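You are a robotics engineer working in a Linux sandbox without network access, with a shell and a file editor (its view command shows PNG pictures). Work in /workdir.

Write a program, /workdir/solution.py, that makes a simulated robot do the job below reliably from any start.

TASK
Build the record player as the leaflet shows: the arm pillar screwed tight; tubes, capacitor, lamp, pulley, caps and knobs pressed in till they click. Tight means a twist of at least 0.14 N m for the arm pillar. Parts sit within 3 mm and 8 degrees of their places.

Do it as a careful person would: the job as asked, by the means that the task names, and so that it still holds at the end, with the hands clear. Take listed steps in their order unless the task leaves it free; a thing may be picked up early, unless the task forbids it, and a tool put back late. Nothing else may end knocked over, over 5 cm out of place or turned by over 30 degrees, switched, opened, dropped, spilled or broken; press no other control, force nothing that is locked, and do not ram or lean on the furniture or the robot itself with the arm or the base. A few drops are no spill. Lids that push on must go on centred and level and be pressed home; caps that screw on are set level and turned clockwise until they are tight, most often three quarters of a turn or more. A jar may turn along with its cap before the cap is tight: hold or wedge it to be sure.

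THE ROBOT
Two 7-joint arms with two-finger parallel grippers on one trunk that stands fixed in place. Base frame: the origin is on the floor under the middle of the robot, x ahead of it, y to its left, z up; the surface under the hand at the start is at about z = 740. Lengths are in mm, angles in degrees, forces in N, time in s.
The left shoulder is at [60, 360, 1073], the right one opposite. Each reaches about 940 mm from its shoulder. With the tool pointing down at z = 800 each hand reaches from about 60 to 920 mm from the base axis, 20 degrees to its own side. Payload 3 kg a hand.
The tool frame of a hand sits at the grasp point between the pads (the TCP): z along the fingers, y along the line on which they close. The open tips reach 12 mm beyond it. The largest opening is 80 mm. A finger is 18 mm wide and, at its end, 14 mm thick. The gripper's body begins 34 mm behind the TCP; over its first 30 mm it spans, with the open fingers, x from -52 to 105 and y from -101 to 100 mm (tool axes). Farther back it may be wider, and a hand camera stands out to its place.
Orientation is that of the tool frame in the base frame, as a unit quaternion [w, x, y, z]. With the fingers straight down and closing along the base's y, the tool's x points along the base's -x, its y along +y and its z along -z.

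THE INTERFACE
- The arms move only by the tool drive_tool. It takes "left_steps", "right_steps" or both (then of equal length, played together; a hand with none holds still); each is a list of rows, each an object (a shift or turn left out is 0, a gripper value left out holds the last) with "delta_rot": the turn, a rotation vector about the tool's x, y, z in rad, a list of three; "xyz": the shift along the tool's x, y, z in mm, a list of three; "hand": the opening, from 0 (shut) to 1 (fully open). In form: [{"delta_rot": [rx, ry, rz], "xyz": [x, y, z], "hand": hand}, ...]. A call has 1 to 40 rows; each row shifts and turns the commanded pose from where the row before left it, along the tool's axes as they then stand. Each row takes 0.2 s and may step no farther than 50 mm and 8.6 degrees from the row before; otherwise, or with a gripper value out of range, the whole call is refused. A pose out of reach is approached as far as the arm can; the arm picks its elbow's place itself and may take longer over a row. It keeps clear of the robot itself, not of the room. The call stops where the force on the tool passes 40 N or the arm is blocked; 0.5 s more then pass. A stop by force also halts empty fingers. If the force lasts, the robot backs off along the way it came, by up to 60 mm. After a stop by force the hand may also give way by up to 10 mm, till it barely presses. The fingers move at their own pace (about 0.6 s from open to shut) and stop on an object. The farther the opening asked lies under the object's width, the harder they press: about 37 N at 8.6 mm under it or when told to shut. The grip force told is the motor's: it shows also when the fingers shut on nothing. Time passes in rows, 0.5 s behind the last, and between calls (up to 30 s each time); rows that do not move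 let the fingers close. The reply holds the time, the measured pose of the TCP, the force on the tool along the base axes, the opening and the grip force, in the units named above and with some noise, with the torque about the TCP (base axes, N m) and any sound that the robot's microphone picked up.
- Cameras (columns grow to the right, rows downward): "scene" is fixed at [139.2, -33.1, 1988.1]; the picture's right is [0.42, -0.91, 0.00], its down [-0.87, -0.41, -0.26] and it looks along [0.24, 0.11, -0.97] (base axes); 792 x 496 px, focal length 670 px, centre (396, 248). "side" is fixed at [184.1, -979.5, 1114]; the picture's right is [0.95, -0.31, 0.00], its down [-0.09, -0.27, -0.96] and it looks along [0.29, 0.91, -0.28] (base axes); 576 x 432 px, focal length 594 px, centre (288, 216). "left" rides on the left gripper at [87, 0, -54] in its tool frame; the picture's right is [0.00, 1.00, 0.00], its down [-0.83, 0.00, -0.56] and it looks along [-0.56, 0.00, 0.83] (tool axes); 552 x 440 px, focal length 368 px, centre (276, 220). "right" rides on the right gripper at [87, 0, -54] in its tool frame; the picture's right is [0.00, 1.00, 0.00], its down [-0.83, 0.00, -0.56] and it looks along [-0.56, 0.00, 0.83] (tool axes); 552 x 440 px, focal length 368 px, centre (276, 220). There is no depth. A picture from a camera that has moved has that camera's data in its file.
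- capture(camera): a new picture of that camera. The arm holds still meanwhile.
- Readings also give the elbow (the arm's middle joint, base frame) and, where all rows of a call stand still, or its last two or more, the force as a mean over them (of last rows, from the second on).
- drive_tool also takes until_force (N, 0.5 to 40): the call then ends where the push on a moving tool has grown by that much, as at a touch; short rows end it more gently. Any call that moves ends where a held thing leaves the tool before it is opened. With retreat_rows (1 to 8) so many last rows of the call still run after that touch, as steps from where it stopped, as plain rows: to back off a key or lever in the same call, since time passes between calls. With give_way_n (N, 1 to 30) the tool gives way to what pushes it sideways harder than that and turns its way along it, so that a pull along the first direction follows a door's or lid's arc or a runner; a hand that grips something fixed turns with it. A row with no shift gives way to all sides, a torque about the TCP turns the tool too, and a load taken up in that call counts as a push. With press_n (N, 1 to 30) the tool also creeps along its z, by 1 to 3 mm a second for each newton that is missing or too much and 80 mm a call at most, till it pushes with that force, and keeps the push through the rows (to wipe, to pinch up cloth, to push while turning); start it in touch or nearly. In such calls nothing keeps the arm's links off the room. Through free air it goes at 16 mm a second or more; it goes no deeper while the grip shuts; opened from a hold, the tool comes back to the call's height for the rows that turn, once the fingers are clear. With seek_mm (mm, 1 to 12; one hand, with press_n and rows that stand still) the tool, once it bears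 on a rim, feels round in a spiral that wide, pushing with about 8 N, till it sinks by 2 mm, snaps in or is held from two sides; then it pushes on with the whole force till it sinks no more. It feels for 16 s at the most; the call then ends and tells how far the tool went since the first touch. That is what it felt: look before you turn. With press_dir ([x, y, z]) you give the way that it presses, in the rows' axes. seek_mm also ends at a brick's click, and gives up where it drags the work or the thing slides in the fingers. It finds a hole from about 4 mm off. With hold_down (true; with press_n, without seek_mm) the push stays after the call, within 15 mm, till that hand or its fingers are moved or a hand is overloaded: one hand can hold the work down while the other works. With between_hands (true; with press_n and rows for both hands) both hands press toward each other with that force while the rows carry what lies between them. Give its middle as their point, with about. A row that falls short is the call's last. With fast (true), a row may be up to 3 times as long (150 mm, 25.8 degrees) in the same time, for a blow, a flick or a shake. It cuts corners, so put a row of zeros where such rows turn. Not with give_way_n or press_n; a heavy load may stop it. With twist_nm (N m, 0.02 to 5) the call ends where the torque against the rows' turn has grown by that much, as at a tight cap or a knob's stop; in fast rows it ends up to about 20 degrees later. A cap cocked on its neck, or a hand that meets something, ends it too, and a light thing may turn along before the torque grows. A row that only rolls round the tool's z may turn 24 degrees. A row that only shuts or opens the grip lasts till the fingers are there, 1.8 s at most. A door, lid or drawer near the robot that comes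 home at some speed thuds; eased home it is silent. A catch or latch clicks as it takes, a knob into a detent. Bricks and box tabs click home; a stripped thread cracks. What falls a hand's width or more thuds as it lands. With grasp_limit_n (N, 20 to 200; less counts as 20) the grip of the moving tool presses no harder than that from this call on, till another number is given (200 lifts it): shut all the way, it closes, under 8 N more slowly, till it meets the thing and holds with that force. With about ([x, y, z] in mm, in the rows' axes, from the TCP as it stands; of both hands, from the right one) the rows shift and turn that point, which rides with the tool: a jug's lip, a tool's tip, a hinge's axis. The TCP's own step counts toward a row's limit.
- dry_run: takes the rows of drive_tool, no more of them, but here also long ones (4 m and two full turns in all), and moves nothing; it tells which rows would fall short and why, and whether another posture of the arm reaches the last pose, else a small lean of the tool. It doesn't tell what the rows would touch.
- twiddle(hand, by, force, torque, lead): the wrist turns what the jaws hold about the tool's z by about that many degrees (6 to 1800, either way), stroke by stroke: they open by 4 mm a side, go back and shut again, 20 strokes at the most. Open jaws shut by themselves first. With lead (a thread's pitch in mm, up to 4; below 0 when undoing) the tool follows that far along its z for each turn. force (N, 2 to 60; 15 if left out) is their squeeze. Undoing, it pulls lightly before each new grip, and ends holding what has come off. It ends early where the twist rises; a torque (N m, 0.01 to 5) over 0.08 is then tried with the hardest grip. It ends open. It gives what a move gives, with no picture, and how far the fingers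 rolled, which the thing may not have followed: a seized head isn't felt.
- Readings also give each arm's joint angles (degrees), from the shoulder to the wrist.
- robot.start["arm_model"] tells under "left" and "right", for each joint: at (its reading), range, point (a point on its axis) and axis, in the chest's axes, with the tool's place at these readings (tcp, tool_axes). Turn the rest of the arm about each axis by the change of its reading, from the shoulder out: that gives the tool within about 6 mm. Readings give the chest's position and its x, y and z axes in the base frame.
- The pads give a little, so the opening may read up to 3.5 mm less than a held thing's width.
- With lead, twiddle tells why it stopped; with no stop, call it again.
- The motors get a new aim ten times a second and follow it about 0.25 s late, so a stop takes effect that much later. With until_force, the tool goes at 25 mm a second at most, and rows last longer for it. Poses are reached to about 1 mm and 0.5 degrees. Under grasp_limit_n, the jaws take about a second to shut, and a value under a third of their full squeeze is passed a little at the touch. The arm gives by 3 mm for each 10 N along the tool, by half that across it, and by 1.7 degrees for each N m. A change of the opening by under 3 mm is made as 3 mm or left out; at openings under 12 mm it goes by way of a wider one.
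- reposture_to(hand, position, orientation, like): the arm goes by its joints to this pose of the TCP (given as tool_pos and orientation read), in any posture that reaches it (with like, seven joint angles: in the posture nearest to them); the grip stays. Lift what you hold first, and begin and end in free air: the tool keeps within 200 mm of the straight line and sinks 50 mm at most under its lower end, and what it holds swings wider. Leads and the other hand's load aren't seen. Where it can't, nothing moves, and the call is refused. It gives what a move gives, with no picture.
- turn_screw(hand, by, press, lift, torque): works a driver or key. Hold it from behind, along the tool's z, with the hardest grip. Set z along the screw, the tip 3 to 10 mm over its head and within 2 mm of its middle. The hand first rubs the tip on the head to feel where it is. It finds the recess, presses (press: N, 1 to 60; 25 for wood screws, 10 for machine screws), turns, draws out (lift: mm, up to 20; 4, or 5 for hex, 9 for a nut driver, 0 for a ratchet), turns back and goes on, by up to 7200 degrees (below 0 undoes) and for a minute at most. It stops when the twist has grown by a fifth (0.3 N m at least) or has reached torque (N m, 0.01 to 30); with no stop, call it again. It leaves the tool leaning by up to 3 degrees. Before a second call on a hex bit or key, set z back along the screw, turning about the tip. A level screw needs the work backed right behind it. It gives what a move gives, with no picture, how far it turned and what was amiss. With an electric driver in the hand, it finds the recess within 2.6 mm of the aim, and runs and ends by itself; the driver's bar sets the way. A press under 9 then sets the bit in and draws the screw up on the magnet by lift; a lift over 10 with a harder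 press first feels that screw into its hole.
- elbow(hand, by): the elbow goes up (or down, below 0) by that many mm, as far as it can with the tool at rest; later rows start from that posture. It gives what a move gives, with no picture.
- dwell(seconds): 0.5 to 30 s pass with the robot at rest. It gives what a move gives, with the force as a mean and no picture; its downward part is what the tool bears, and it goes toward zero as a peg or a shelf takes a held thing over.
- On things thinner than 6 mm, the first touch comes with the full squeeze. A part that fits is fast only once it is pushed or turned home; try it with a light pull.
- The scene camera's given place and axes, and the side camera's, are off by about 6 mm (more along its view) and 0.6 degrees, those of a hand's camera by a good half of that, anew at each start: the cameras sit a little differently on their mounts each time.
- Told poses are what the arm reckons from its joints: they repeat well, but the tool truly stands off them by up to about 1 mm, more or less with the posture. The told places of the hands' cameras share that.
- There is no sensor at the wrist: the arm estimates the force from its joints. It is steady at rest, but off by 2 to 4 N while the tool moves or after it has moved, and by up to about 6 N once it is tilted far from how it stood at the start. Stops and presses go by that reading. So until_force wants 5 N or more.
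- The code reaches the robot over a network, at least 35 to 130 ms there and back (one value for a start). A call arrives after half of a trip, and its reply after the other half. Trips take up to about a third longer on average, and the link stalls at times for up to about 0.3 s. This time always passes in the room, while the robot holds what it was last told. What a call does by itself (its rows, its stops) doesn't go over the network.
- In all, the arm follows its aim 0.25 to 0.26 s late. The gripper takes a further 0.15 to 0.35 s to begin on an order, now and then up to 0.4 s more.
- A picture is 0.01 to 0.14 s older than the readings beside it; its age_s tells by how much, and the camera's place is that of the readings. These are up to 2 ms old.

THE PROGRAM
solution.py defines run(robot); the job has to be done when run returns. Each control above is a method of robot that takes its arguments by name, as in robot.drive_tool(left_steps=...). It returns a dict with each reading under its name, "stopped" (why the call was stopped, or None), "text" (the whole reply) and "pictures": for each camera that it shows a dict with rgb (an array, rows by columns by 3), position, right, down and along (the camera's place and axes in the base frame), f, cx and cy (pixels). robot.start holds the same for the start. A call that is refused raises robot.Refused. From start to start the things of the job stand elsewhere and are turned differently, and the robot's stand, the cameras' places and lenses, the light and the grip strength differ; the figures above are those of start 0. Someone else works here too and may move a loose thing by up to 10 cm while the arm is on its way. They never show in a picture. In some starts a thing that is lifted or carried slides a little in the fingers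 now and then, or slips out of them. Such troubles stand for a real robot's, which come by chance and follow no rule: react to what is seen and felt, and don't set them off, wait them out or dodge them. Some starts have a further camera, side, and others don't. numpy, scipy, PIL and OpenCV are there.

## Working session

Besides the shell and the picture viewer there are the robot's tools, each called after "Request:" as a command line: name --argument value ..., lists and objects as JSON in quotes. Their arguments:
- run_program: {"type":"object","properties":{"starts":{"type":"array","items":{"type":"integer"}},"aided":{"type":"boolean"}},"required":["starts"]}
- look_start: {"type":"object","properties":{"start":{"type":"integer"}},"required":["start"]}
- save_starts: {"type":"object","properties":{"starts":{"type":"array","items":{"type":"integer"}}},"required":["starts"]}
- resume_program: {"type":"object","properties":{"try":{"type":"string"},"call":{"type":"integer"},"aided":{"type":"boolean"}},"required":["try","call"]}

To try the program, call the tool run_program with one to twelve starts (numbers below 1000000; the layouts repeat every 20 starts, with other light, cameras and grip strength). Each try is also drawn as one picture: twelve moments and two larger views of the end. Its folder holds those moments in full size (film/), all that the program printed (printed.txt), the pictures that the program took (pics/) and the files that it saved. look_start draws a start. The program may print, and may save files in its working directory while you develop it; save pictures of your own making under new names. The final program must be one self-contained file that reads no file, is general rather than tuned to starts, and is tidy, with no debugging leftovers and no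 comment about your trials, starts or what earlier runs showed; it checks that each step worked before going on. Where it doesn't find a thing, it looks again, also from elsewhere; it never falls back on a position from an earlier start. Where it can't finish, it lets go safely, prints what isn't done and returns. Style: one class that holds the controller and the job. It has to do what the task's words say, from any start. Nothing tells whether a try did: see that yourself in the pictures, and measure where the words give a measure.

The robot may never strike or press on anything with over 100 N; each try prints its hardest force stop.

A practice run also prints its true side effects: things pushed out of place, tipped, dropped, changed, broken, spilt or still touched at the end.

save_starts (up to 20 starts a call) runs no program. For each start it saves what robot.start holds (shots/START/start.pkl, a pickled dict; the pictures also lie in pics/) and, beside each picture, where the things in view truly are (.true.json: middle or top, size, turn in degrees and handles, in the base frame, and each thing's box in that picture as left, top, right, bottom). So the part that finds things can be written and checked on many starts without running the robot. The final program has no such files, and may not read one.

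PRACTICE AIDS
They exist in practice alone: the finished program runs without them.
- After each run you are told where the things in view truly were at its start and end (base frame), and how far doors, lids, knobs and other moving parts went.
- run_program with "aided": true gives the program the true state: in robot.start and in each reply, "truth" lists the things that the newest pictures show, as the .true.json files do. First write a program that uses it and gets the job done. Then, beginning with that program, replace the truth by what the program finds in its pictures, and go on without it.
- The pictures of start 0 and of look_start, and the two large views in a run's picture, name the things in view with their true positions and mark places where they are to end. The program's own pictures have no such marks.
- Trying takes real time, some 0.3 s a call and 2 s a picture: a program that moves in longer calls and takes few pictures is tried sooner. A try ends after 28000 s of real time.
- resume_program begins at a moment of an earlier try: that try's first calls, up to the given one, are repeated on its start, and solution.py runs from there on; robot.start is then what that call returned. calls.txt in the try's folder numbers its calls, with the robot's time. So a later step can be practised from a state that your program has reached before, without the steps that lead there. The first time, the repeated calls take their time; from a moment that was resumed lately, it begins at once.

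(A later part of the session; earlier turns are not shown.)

```bash
cd /workdir && wc -l src/*.py && ls dev runs | head -120
```

```text
    87 src/00_head.py
   111 src/10_models.py
    67 src/12_robot.py
   206 src/20_vision.py
   279 src/30_find.py
   289 src/40_arms.py
   136 src/45_look.py
   231 src/50_plan.py
   302 src/60_handle.py
   102 src/70_job.py
     4 src/99_run.py
  1814 total
dev:
_all.py
base.py
build.py
colours.py
crops.py
deckfit.py
e1.py
e2.py
e3.py
e4.py
e5.py
e6.py
e7.py
e8.py
e9.py
edit.py
fast.py
findtest.py
geo.py
hand.py
hooks.py
inhand.py
inspecttest.py
kin.py
montage.py
partcrops.py
partfit.py
plantest.py
rechecktest.py
rect.py
shapefit.py
show.py
slides.py
slidetest.py
src_v1
t.py
t10.py
t2.py
truths.pkl
vis.py
why.py

runs:
002_start0
003_start0
004_start0
005_start0
006_start0
006_start1
006_start2
006_start3
006_start4
006_start5
006_start6
006_start7
006_start8
006_start9
007_start0
008_start0
008_start1
008_start10
008_start2
008_start3
008_start4
008_start5
008_start6
008_start7
008_start8
008_start9
009_start0
009_start1
009_start2
009_start3
009_start4
009_start5
009_start6
009_start7
009_start8
009_start9
010_start10
010_start11
010_start12
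010_start13
010_start14
010_start15
010_start16
010_start17
010_start18
010_start19
011_start2
012_start2
013_start7
014_start10
014_start7
014_start8
015_start10
016_start10
017_start10
018_start15
018_start16
018_start7
018_start8
019_start8
020_start0
020_start1
020_start11
020_start12
020_start2
020_start3
020_start4
020_start5
020_start6
020_start7
020_start8
020_start9
```

```bash
cd /workdir && cat src/00_head.py src/10_models.py src/12_robot.py
```

```text
"""Builds the record player of the leaflet with two arms and their hand cameras.

Every thing is modelled by a few rods and boxes. The same models serve to find the things in
pictures (by fitting their edges) and to choose grasps and paths that touch nothing else.
Lengths are in mm; angles are in degrees unless they are joint angles or rotation vectors.
"""
import math
from collections import Counter
from copy import copy
from functools import cache
from types import SimpleNamespace as Record

import cv2
import numpy as np
from scipy import ndimage
from scipy.optimize import least_squares
from scipy.spatial.transform import Rotation

UP = np.array([0.0, 0.0, 1.0])
TOOL_DOWN = np.diag([-1.0, 1.0, -1.0])

# Colours as they look from above in neutral light.
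WHITE = (225, 225, 225)
GREY = (105, 105, 100)
BEIGE = (205, 188, 150)
CREAM = (191, 184, 155)
PAPER = (190, 180, 165)
WINE = (135, 55, 55)
SOCKET = (62, 46, 44)
FOIL = (190, 190, 190)
STEEL = (150, 152, 148)
GLASS = (106, 110, 106)
BLACK = (42, 42, 41)
COAL = (54, 54, 54)
SLATE = (66, 67, 69)
MAT = (53, 60, 63)
BRASS = (152, 122, 48)
COPPER = (135, 88, 52)
COIL = (138, 103, 52)
BROWN = (98, 71, 56)
RED = (152, 57, 56)
BLUE = (66, 92, 145)
GREEN = (66, 128, 78)


def rod(z0, z1, radius, colour, top_radius=None, hole=0.0, at=(0.0, 0.0)):
    """An upright cylinder or cone, possibly bored."""
    top_radius = radius if top_radius is None else top_radius
    at, widest = np.array(at, float), max(radius, top_radius)
    return Record(round=True, z0=z0, z1=z1, r0=radius, r1=top_radius, hole=hole, at=at,
                  low=np.r_[at - widest, z0], high=np.r_[at + widest, z1], colour=np.log(colour))


def cap(radius, height, bevel, bore, colour):
    """A cylinder with a bevelled top, bored from below."""
    return [rod(0, height - bevel, radius, colour, hole=bore), rod(height - bevel, height, radius, colour, radius - 0.75 * bevel)]


def box(xs, ys, zs, colour):
    low, high = np.array([xs, ys, zs], float).T
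    return Record(round=False, low=low, high=high, colour=np.log(colour))


def fence(at, inner, wall, height, colour):
    """Four walls round a rectangular seat of the given inner half sizes."""
    (x, y), (a, b) = at, inner
    return [box((x - a - wall, x + a + wall), sorted((y + s * b, y + s * (b + wall))), (0, height), colour)
            for s in (-1, 1)] + \
           [box(sorted((x + s * a, x + s * (a + wall))), (y - b, y + b), (0, height), colour) for s in (-1, 1)]


def turn(axis, degrees):
    return Rotation.from_euler(axis, degrees, degrees=True).as_matrix()


def spin(vector):
    return Rotation.from_rotvec(vector).as_matrix()


def rotvec(matrix):
    return Rotation.from_matrix(matrix).as_rotvec()


def unit(vector):
    return vector / np.maximum(np.linalg.norm(vector, axis=-1, keepdims=True), 1e-9)


DECK_HALF = (121.0, 166.0)
DECK_HEIGHT = 62.0
PIN = (150, 148, 140)


def pin(at, radius, height, foot=0.0):
    """A steel pin with a tapered tip."""
    return [rod(foot, height - 4, radius, PIN, at=at), rod(height - 4, height, radius, PIN, 0.6 * radius, at=at)]


# The chassis, about the middle of its top: x to its back, y to its left.
DECK = [
    box((-121, 121), (-166, 166), (-0.3, 0), BEIGE), box((-121, 121), (-166, 166), (-DECK_HEIGHT, -0.3), WINE),
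    rod(0, 8, 15.3, SOCKET, hole=10, at=(96.5, 140.4)), rod(0, 8, 15.3, SOCKET, hole=10, at=(96.5, 90.3)),
    rod(0, 7, 17.8, SOCKET, hole=12.6, at=(96.5, 36.1)), rod(0, 6, 11.8, SOCKET, hole=6.8, at=(36.2, -60.1)),
    *fence((92.2, -28), (17.9, 21), 2.4, 6.4, PIN), *fence((-50, -122.1), (7.9, 7.9), 3.2, 10, SOCKET),
    *pin((-23.9, 68), 4, 57.5), *pin((-3.05, 28.3), 2.5, 15), rod(0, 3.6, 7, PIN, at=(-23.9, 7.5)),
    *pin((-23.9, 7.5), 2.9, 20.3, 3.6), *pin((-10, -60.1), 3, 14.5), *pin((-56, -60.1), 3, 14.5),
    *pin((-100.1, -60.1), 3, 14.5), rod(0, 14.3, 3.4, PIN, at=(62.6, -121.9))]

# The leaflet's board, about the middle of its lower edge, with z up along it.
LEAFLET_HALF = 211.0
LEAFLET_LEAN = 31.0
LEAFLET = [box((0, 2), (-LEAFLET_HALF, LEAFLET_HALF), (0, 305), PAPER)]

# What lies beyond the table's edges, about the chassis: nothing is sought there, and the arms keep out of it.
SURROUNDINGS = [box((480, 1500), (-1500, 1500), (-800, 1200), GREY), box((-1000, -255), (-1500, 1500), (-800, 1 - DECK_HEIGHT), GREY),
                *[box((-1000, 1500), sorted((740 * side, 1500 * side)), (-800, 1200), GREY) for side in (-1, 1)]]

# Costs by which grasps are chosen: of one that only does for shifting a part, and of laying a part down on the way.
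SHAKY, RELAY = 6.0, 5.0


def grip(width, z0, z1, at=(0.0, 0.0), yaws=(0,), cost=0.0):
    """An upright stretch of a part that the pads can hold, and the headings from which they can."""
    return [Record(width=width, z0=z0, z1=z1, at=np.r_[at, 0.0], yaw=yaw, cost=cost) for yaw in yaws]


def kind(shape, keys, grips=None, lies=None, symmetry=0):
    """A kind of part, about the middle of its underside as it is to stand.

    keys: colour, place and radius of its most telling patches. lies: tilt and height of the origin
    if it comes lying on its side. symmetry: how many ways round it looks alike (0: it is round).
    """
    grips = grips or grip(2 * shape[0].r0, shape[0].z0, shape[0].z1)
    return Record(shape=shape, keys=keys, grips=grips, lies=lies, symmetry=symmetry)


KINDS = {
    "platter": kind([rod(0, 19, 87.5, STEEL), rod(19, 19.2, 85.5, MAT), rod(19, 39.7, 19, STEEL, hole=4.5),
                     *[rod(19.2, 19.3, 30.2 + 9.6 * k, STEEL, hole=27.8 + 9.6 * k) for k in range(6)]],
                    [(STEEL, (0, 0, 35), 18)], grip(38, 20, 39)),
    "tone arm": kind([box((-6, 6), (-132, -10), (1.7, 11), CREAM), rod(0, 11.1, 12, CREAM, hole=3.7),
                      box((-6, 6), (10, 50), (1.8, 7), CREAM), *pin((0, 40), 3, 26.2, 7),
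                      box((-10, 10), (-167.3, -132), (0, 13.6), CREAM), box((-5, 5), (-163, -139.5), (13.6, 14.3), BRASS)],
                     [(BRASS, (0, -151, 14), 6)],
                     grip(12, 1.7, 11, (0, -30), (90, 270)) + grip(6, 8, 22, (0, 40), range(0, 360, 20), SHAKY), symmetry=1),
    "transformer": kind([box((-19.9, 19.9), (-16.9, 16.9), (0, 4), STEEL), box((-19.9, 19.9), (-7.9, 7.9), (4, 39.5), SLATE),
                         box((-10.1, 10.1), (-16.5, 16.5), (6, 32.1), COIL)], [(SLATE, (0, 0, 30), 14)],
                        grip(39.8, 6, 39, yaws=[90]) + grip(34, 8, 30, cost=0.5), symmetry=2),
    "capacitor": kind([rod(0, 3, 10, COAL, 11.7), rod(3, 10, 11.7, COAL), rod(10, 55.2, 15.8, BLUE), rod(55.2, 57.2, 13.4, FOIL)],
                      [(BLUE, (0, 0, 33), 17)], grip(31.6, 12, 54), (90, 16.0)),
    "idler wheel": kind([rod(0, 10, 20.6, BLACK, hole=14.1), rod(0, 10.1, 14.1, STEEL, hole=3.5)], [(STEEL, (0, 0, 10), 12)]),
    "tube": kind([rod(0, 9.8, 8.9, GREY), rod(9.8, 25.6, 15.2, COAL), rod(25.6, 61, 13.1, GLASS), rod(61, 73, 13.1, GLASS, 6)],
                 [(COAL, (0, 0, 18), 11), (GLASS, (0, 0, 50), 14)], grip(26.6, 26, 59) + grip(30.4, 10, 25.5), (94, 17.3)),
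    "arm pillar": kind([rod(0, 34.8, 13.4, STEEL), *pin((0, 0), 2.85, 59.7, 34.8)], [(STEEL, (0, 0, 18), 13)], lies=(90, 13.3)),
    "spindle cap": kind(cap(15.9, 15.9, 1.7, 4.6, RED), [(RED, (0, 0, 10), 15)]),
    "speed knob": kind(cap(13.5, 17.8, 2.3, 3.6, BROWN), [(BROWN, (0, 0, 12), 13)]),
    "control knob": kind(cap(11.55, 18.5, 2.4, 3.6, CREAM), [(CREAM, (0, 0, 15), 11)]),
    "bearing": kind([rod(0, 20.9, 10.9, COPPER, hole=4.8)], [(COPPER, (0, 0, 14), 11)]),
    "pivot cap": kind(cap(10.65, 17, 1.5, 3.5, BRASS), [(BRASS, (0, 0, 11), 11)]),
    "pulley": kind(cap(7.9, 17.8, 1.3, 3.1, BRASS), [(BRASS, (0, 0, 11), 8)]),
    "lamp": kind([rod(0, 2.5, 4.6, STEEL, 6.1), rod(2.5, 6.6, 6.1, STEEL), rod(6.6, 15.3, 9, STEEL),
                  rod(15.3, 20.7, 7.8, GREEN, 6.8), rod(20.7, 23.2, 6.8, GREEN, 3.7)],
                 [(GREEN, (0, 0, 19), 5)], grip(18, 6.6, 15.3), (90, 9.0)),
    "arm rest": kind([box((-6.75, 6.75), (-6.75, 6.75), (0, 31.8), COAL), box((-13, 13), (-7, 7), (31.8, 35), COAL),
                      box((9, 13), (-7, 7), (35, 43.8), COAL), box((-13, -9), (-7, 7), (35, 43.8), COAL)],
                     [(COAL, (0, 0, 28), 11)], grip(14, 12, 35) + grip(26, 32, 43.5, yaws=[90], cost=0.5), symmetry=2),
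    "counterweight": kind([rod(0, 14.3, 12, SLATE, hole=3.5)], [(COAL, (0, 0, 9), 11)]),
}


def step(name, place, entry, yaw=0.0, clicks=False, screws=False, on="chassis", short=0.0):
    """Where a part ends on the thing that carries it, and the height at which it first meets its pin or socket.

    short: how far above its place the fingers have to let it go, for want of room or of a firm base.
    """
    return Record(name=name, place=np.array(place, float), lead=entry - place[2], yaw=yaw,
                  clicks=clicks, screws=screws, on=on, short=short)


# The leaflet's steps, in their order.
STEPS = [
    step("bearing", (-23.9, 68, 0), 57.5), step("pulley", (-3.05, 28.3, 0), 15, clicks=True),
    step("idler wheel", (-23.9, 7.5, 3.6), 20.3),
    step("platter", (-23.9, 68, 5), 57.5),
    step("spindle cap", (-23.9, 68, 45), 57.5, clicks=True),
    step("capacitor", (96.5, 36.1, 0), 7, clicks=True), step("tube", (96.5, 90.3, 0), 8, clicks=True),
    step("tube", (96.5, 140.4, 0), 8, clicks=True),
    step("lamp", (36.2, -60.1, 0), 6, clicks=True, short=3.0), step("transformer", (92.2, -28, 0), 6.4, 90),
    step("speed knob", (-10, -60.1, 0), 14.5, clicks=True), step("control knob", (-56, -60.1, 0), 14.5, clicks=True),
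    step("control knob", (-100.1, -60.1, 0), 14.5, clicks=True),
    step("arm pillar", (62.6, -121.9, 0), 14.3, screws=True), step("arm rest", (-50, -122.1, 0), 10, 90),
    step("tone arm", (62.6, -121.9, 36), 60, -90),
    step("counterweight", (0, 40, 8.5), 26, on="tone arm", short=1.0), step("pivot cap", (62.6, -121.9, 48.3), 60, clicks=True)]

# The pitch of the pillar's thread, and the twist (N m) to which it is tightened: safely above the 0.14 asked for.
THREAD, TWIST = 1.25, 0.25

# How well pictures have to agree with a part to look no further, to be sure of it, and to think that it may be there.
CERTAIN, SURE, DOUBTFUL = 0.62, 0.4, 0.32
def mirrored(opening, pieces):
    """Boxes on both fingers; their y counts outward from the pad's face."""
    return [box(xs, sorted(side * (opening / 2 + y) for y in ys), zs, colour) for xs, ys, zs, colour in pieces for side in (-1, 1)]


# A finger as the hand's camera sees it (pad, plate and slanting stem), and the room that it takes.
STEM = [((-9, 9), (8.2, 18), (-11, -6.8), WHITE), ((-9.5, 9.5), (10, 22), (-17, -11), WHITE),
        ((-10.5, 10.5), (12, 26), (-36, -17), WHITE)]
FINGER_SEEN = [((-7.5, 9.1), (-0.4, 9.3), (-6.5, 9.05), BLACK), ((-7, 9), (9.3, 14.4), (-6.8, 9.05), WHITE)] + STEM
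TIP = 12.0
FINGERTIP = [((-9, 9), (0, 14.5), (-6.8, TIP), BLACK)]

# The gripper's body, the box on its back, the camera with its stalk, and the wrist.
HAND = [box((-17.5, 17.5), (-103, 103), (-60, -34), STEEL), box((-31, 31), (-103, 103), (-104, -60), STEEL),
        box((-52, -28), (-17, 17), (-82, -46.5), STEEL), box((84, 95), (-14, 14), (-56, -50), BLACK),
        box((74, 100), (-14, 14), (-62, -56), BLACK), box((74, 107), (-14, 14), (-81, -63), BLACK),
        box((30, 76), (-10, 10), (-95, -66), BLACK),
        rod(-175, -104, 46, STEEL), box((-25, 25), (40, 93), (-155, -113), STEEL)]

# Balls round the arm: the joint whose point they hang on, whose axis they lie along, how far, and their radii.
ARM_BALLS = [(6, 6, 90, 52), (6, 6, 125, 52), (4, 5, 0, 62), (4, 5, 55, 58), (4, 5, -55, 58),
             (4, 4, 90, 85), (4, 4, 180, 80), (4, 4, 270, 72), (3, 3, 0, 100)]

NEAT_POSTURE = np.radians([0, 20, 0, 110, 0, 55, 0])

# How high the hand waits above a grasp for its first and second look, and the room beside each pad.
HOVER, NEAR = 85.0, 30.0
GAP = 3.0

# The cost of passing anything with less than a margin beside and a height above it: margin, height, cost.
FINGER_ROOM = [(1, 0.7, np.inf), (2, 0.7, 2.5), (3, 1.2, 0.8), (5, 0.7, 0.6), (8, 0.7, 0.3)]
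HAND_ROOM = [(2, 2.0, np.inf), (3, 3.0, 1.5), (5, 5.0, 1.0), (8, 8.0, 0.6), (12, 12.0, 0.3)]

# Steps of a row (mm) for carrying a part, for going where something might stand, and for meeting what does.
CARRYING, CAUTIOUS, GENTLE = 18.0, 2.4, 1.0

# How far the arm gives (mm for each N) along the tool's axes.
GIVE = np.array([0.15, 0.15, 0.3])

# How many times a step is begun before it is given up.
TRIES = 14


class Trouble(Exception):
    """A step didn't go as planned."""


class RecordPlayerBuilder:
    def __init__(self, robot):
        self.robot, self.heard = robot, ""
        self.arms = [self.read_arm("left", 1), self.read_arm("right", -1)]
        self.absorb(robot.start)
        for arm in self.arms:
            arm.camera = self.read_camera(arm)
            arm.rest = self.postures(arm, np.array([[340.0, 470.0 * arm.sign, 1120.0]]), turn("y", 10)[None] @ TOOL_DOWN)[0][0]
        self.columns = [Record(shape=[rod(-400, 90, 100, STEEL)], p=arm.points[0], R=np.eye(3)) for arm in self.arms]
        self.table = 740.0
        self.deck = self.leaflet = None
        self.surroundings, self.loose, self.built = [], [], []
        self.attempt = self.mishap = None
        self.failures, self.doubts = [], []
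        self.hand_skin = self.skin(HAND, 6.0)

    def things(self, but=None):
        known = [self.deck, self.leaflet] + self.loose + self.built
        return [thing for thing in known if thing is not None and thing is not but]
```

```bash
cd /workdir && cat src/20_vision.py
```

```text
    # ------------------------------------------------------------------ models in pictures

    @staticmethod
    def cast_solid(solid, eye, rays):
        """Where rays from the eye first meet a solid: distances (inf for a miss) and normals."""
        rays = np.where(np.abs(rays) < 1e-9, 1e-9, rays)
        if not solid.round:
            one, other = (solid.low - eye) / rays, (solid.high - eye) / rays
            entry = np.minimum(one, other)
            depth = entry.max(1)
            depth[(depth > np.maximum(one, other).min(1)) | (depth < 0)] = np.inf
            return depth, -np.sign(rays) * np.eye(3)[entry.argmax(1)]
        start, flat = eye[:2] - solid.at, rays[:, :2]
        taper = (solid.r1 - solid.r0) / (solid.z1 - solid.z0)
        height, radius = (solid.z1, solid.r1) if eye[2] > solid.z0 else (solid.z0, solid.r0)
        depth = (height - eye[2]) / rays[:, 2]
        off = np.hypot(*(start + depth[:, None] * flat).T)
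        depth[(off > radius) | (off < solid.hole) | (depth < 0)] = np.inf
        normal = np.outer(-np.sign(rays[:, 2]), UP)
        walls = [(solid.r0, taper, 1)] + ([(solid.hole, 0.0, -1)] if solid.hole else [])
        for radius, slope, side in walls:
            level = radius + slope * (eye[2] - solid.z0)
            a = (flat ** 2).sum(1) - (slope * rays[:, 2]) ** 2 + 1e-12
            b = flat @ start - level * slope * rays[:, 2]
            square = b * b - a * (start @ start - level * level)
            t = (-b - side * np.sqrt(np.maximum(square, 0))) / a
            z = eye[2] + t * rays[:, 2]
            hit = (square > 0) & (t > 0) & (t < depth) & (z >= solid.z0) & (z <= solid.z1)
            depth[hit] = t[hit]
            normal[hit, :2] = side * unit(start + t[hit, None] * flat[hit])
            normal[hit, 2] = -slope
        return depth, unit(normal)

    @staticmethod
    def may_hit(low, high, eye, rays):
        """Which rays pass through the ball round a box."""
        towards = (low + high) / 2 - eye
        return towards @ towards - np.maximum(rays @ towards, 0) ** 2 < (high - low) @ (high - low) / 4 + 1

    def cast(self, view, pixels, things):
        """What pixels should show: depth, log colour and the index of the thing (-1 for the table)."""
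        rays = self.rays(view, pixels)
        depth = (self.table - view.p[2]) / np.minimum(rays[:, 2], -1e-6)
        colour = np.tile(np.log(GREY), (len(rays), 1))
        index = np.full(len(rays), -1)
        for number, thing in enumerate(things):
            eye, local = (view.p - thing.p) @ thing.R, rays @ thing.R
            reached = np.flatnonzero(self.may_hit(*self.bounds(thing.shape), eye, local))
            for solid in thing.shape if len(reached) else ():
                near = reached[self.may_hit(solid.low, solid.high, eye, local[reached])]
                if len(near):
                    found, normal = self.cast_solid(solid, eye, local[near])
                    first = found < depth[near]
                    near = near[first]
                    shade = np.log(0.6 + 0.4 * np.maximum(normal[first] @ thing.R[2], -0.3))
                    depth[near], index[near] = found[first], number
                    colour[near] = solid.colour + shade[:, None]
        return depth, colour, index

    @staticmethod
    def bounds(shape):
        return np.min([solid.low for solid in shape], 0), np.max([solid.high for solid in shape], 0)

    def middle(self, part):
        return part.p + part.R @ np.mean(self.bounds(part.shape), 0)

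    @staticmethod
    def rays(view, pixels):
        return unit(np.c_[(pixels - view.centre) / view.f, np.ones(len(pixels))] @ view.R.T)

    @staticmethod
    def project(view, points):
        local = (points - view.p) @ view.R
        return view.centre + view.f * local[..., :2] / np.maximum(local[..., 2:], 1.0)

    @staticmethod
    def in_frame(view, pixels, border=0):
        size = np.array(view.rgb.shape[1::-1]) - 1
        return ((pixels >= border) & (pixels <= size - border)).all(-1)

    @staticmethod
    def sample(image, pixels):
        grid = np.asarray(pixels, np.float32)
        return cv2.remap(image, grid.reshape(len(grid), -1, 2), None, cv2.INTER_LINEAR,
                         borderMode=cv2.BORDER_REPLICATE).reshape(grid.shape[:-1] + image.shape[2:])

    @staticmethod
    def slopes(view):
        """How the picture's colours change along its rows and down its columns, relative to their brightness."""
        blurred = cv2.GaussianBlur(view.rgb, (0, 0), 0.8)
        return [cv2.Sobel(blurred, -1, *order, scale=0.25) / (view.smooth + np.float32(8)) for order in ((1, 0), (0, 1))]

    @staticmethod
    def outline(shape, eye, step):
        """Points and tangents along a shape's edges and along its contours as seen from the eye."""
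        points, tangents, lines = [], [], []
        for s in shape:
            if not s.round:
                for axis in range(3):
                    for corner in np.ndindex(2, 2):
                        start = np.where(np.insert(corner, axis, 0), s.high, s.low)
                        lines.append((start, np.where(np.arange(3) == axis, s.high, start)))
                continue
            for z, r in ((s.z0, s.r0), (s.z1, s.r1), (s.z0, s.hole), (s.z1, s.hole)):
                if r:
                    angle = np.linspace(0, 2 * np.pi, max(8, int(2 * np.pi * r / step)), endpoint=False)
                    cos, sin = np.cos(angle), np.sin(angle)
                    points.append(np.c_[s.at[0] + r * cos, s.at[1] + r * sin, np.full(len(cos), z)])
                    tangents.append(np.c_[-sin, cos, 0 * cos])
            away = eye[:2] - s.at
            level = (s.r0 + (s.r1 - s.r0) * (eye[2] - s.z0) / (s.z1 - s.z0)) / (np.hypot(*away) + 1e-9)
            for side in (-1, 1) if abs(level) < 1 else ():
                angle = math.atan2(away[1], away[0]) + side * math.acos(level)
                out = np.array([math.cos(angle), math.sin(angle)])
                lines.append((np.r_[s.at + s.r0 * out, s.z0], np.r_[s.at + s.r1 * out, s.z1]))
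        for start, end in lines:
            count = int(np.linalg.norm(end - start) / step + 0.5)
            if count:
                points.append(start + np.outer((np.arange(count) + 0.5) / count, end - start))
                tangents.append(np.tile(unit(end - start), (count, 1)))
        return np.vstack(points), np.vstack(tangents)

    def edges(self, view, thing, others, spacing=3.0):
        """The thing's visible edges: points, pixels, normals and the colour step across each."""
        eye = (view.p - thing.p) @ thing.R
        low, high = self.bounds(thing.shape)
        step = spacing * np.linalg.norm(eye - (low + high) / 2) / view.f
        local, tangents = self.outline(thing.shape, eye, step)
        points = local @ thing.R.T + thing.p
        pixels = self.project(view, points)
        along = unit(self.project(view, points + 0.1 * tangents @ thing.R.T) - pixels)
        normals = np.c_[-along[:, 1], along[:, 0]]
        keep = np.flatnonzero(self.in_frame(view, pixels, 3))
        probes = pixels[keep] + np.array([0, 0.7, -0.7])[:, None, None] * normals[keep]
        depth, colour, index = self.cast(view, probes.reshape(-1, 2), [thing] + others)
        colour, index = colour.reshape(3, -1, 3), index.reshape(3, -1)
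        contrast = colour[1] - colour[2]
        plain = np.linalg.norm(contrast, axis=1) > 0.4
        faint = ~plain & (index[1] != index[2])
        contrast[faint] = 1.0
        seen = depth[:len(keep)] > np.linalg.norm(points[keep] - view.p, axis=1) - 1.0
        seen &= (plain | faint) & (index[1:] == 0).any(0)
        keep = keep[seen]
        return Record(index=keep, points=points[keep], pixels=pixels[keep], normals=normals[keep],
                      contrast=unit(contrast[seen]), faint=faint[seen])

    @staticmethod
    def response(gradient, edges):
        """How strongly colour gradients (edge, trial, colour) agree with the edges' expected steps."""
        strength = np.einsum("ntc,nc->nt", gradient, edges.contrast)
        return np.where(edges.faint[:, None], 0.7 * np.abs(strength), strength)

    def match(self, view, edges, reach):
        """For each model edge, the offset of the picture's edge along its normal, and its strength."""
        offsets = np.arange(-reach - 0.5, reach + 0.6, 0.5)
        line = edges.pixels[:, None] + offsets[:, None] * edges.normals[:, None]
        half = 0.6 * edges.normals[:, None]
        ahead, behind = self.sample(view.rgb, line + half), self.sample(view.rgb, line - half)
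        mean = self.sample(view.smooth, edges.pixels)[:, None] + 8.0
        strength = self.response((ahead - behind) / mean, edges)
        middle = strength[:, 1:-1]
        peak = (middle >= strength[:, :-2]) & (middle > strength[:, 2:])
        merit = peak * np.sqrt(np.clip(middle, 0, 0.6)) * np.exp(-0.5 * (offsets[1:-1] / reach) ** 2)
        best, rows = merit.argmax(1) + 1, np.arange(len(line))
        before, top, after = (strength[rows, best + k] for k in (-1, 0, 1))
        shift = 0.25 * (before - after) / np.minimum(before - 2 * top + after, -1e-6)
        top = np.minimum(top, np.where(edges.faint, 0.13, 1.0)) * (merit.max(1) > 0)
        return offsets[best] + np.clip(shift, -0.25, 0.25), top

    def mismatch(self, view, thing, others, reach):
        """The offsets and strengths of a thing's edges, and how they change as it shifts and turns."""
        edges = self.edges(view, thing, others)
        if not len(edges.pixels):
            return np.zeros(0), np.zeros(0), np.zeros((0, 3)), np.zeros((0, 3))
        local = (edges.points - view.p) @ view.R
        slant = (edges.normals * local[:, :2]).sum(1) / local[:, 2]
        push = np.c_[edges.normals, -slant] * view.f / local[:, 2:] @ view.R.T
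        return *self.match(view, edges, reach), push, edges.points

    @staticmethod
    def solve(rows, offset, strength, reach, sofar):
        """The step that best removes the offsets, heedless of stray ones, and the share of edges that then fit."""
        trust, step = np.clip((strength - 0.05) / 0.25, 0, 1), np.zeros(len(sofar))
        for width in reach * np.array([1, 0.6, 0.4, 0.3, 0.3]):
            weight = trust / (1 + ((offset - rows @ step) / width) ** 2) ** 2
            step = np.linalg.solve(rows.T @ (rows * weight[:, None]) + np.eye(len(step)), rows.T @ (weight * offset) - sofar)
        fits = np.clip(strength / 0.15, 0, 1) * (np.abs(offset - rows @ step) < 1.2)
        return step, float(fits.sum() / max(len(fits), 1))

    def fit(self, views, thing, others, freedom, reaches=(6, 3, 2, 1.5), axes=np.eye(3), pivot=None):
        """Moves the thing till its edges lie on those of the pictures; gives the share that do.

        freedom: how far it may be expected to shift (mm) and turn (degrees) along each of the axes.
        """
        basis = np.kron(np.eye(2), axes) * np.r_[freedom[:3], np.radians(freedom[3:])]
        pivot = thing.p if pivot is None else pivot
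        total, share = np.zeros(6), 0.0
        for reach in reaches:
            found = [self.mismatch(view, thing, others + [view.fingers], reach) for view in views]
            offset, strength, push, points = map(np.concatenate, zip(*found))
            step, share = self.solve(np.c_[push, np.cross(points - pivot, push)] @ basis, offset, strength, reach, total)
            total += step
            shift, rotation = (basis @ step)[:3], spin((basis @ step)[3:])
            thing.p, thing.R, pivot = pivot + shift + rotation @ (thing.p - pivot), rotation @ thing.R, pivot + shift
        return share
```

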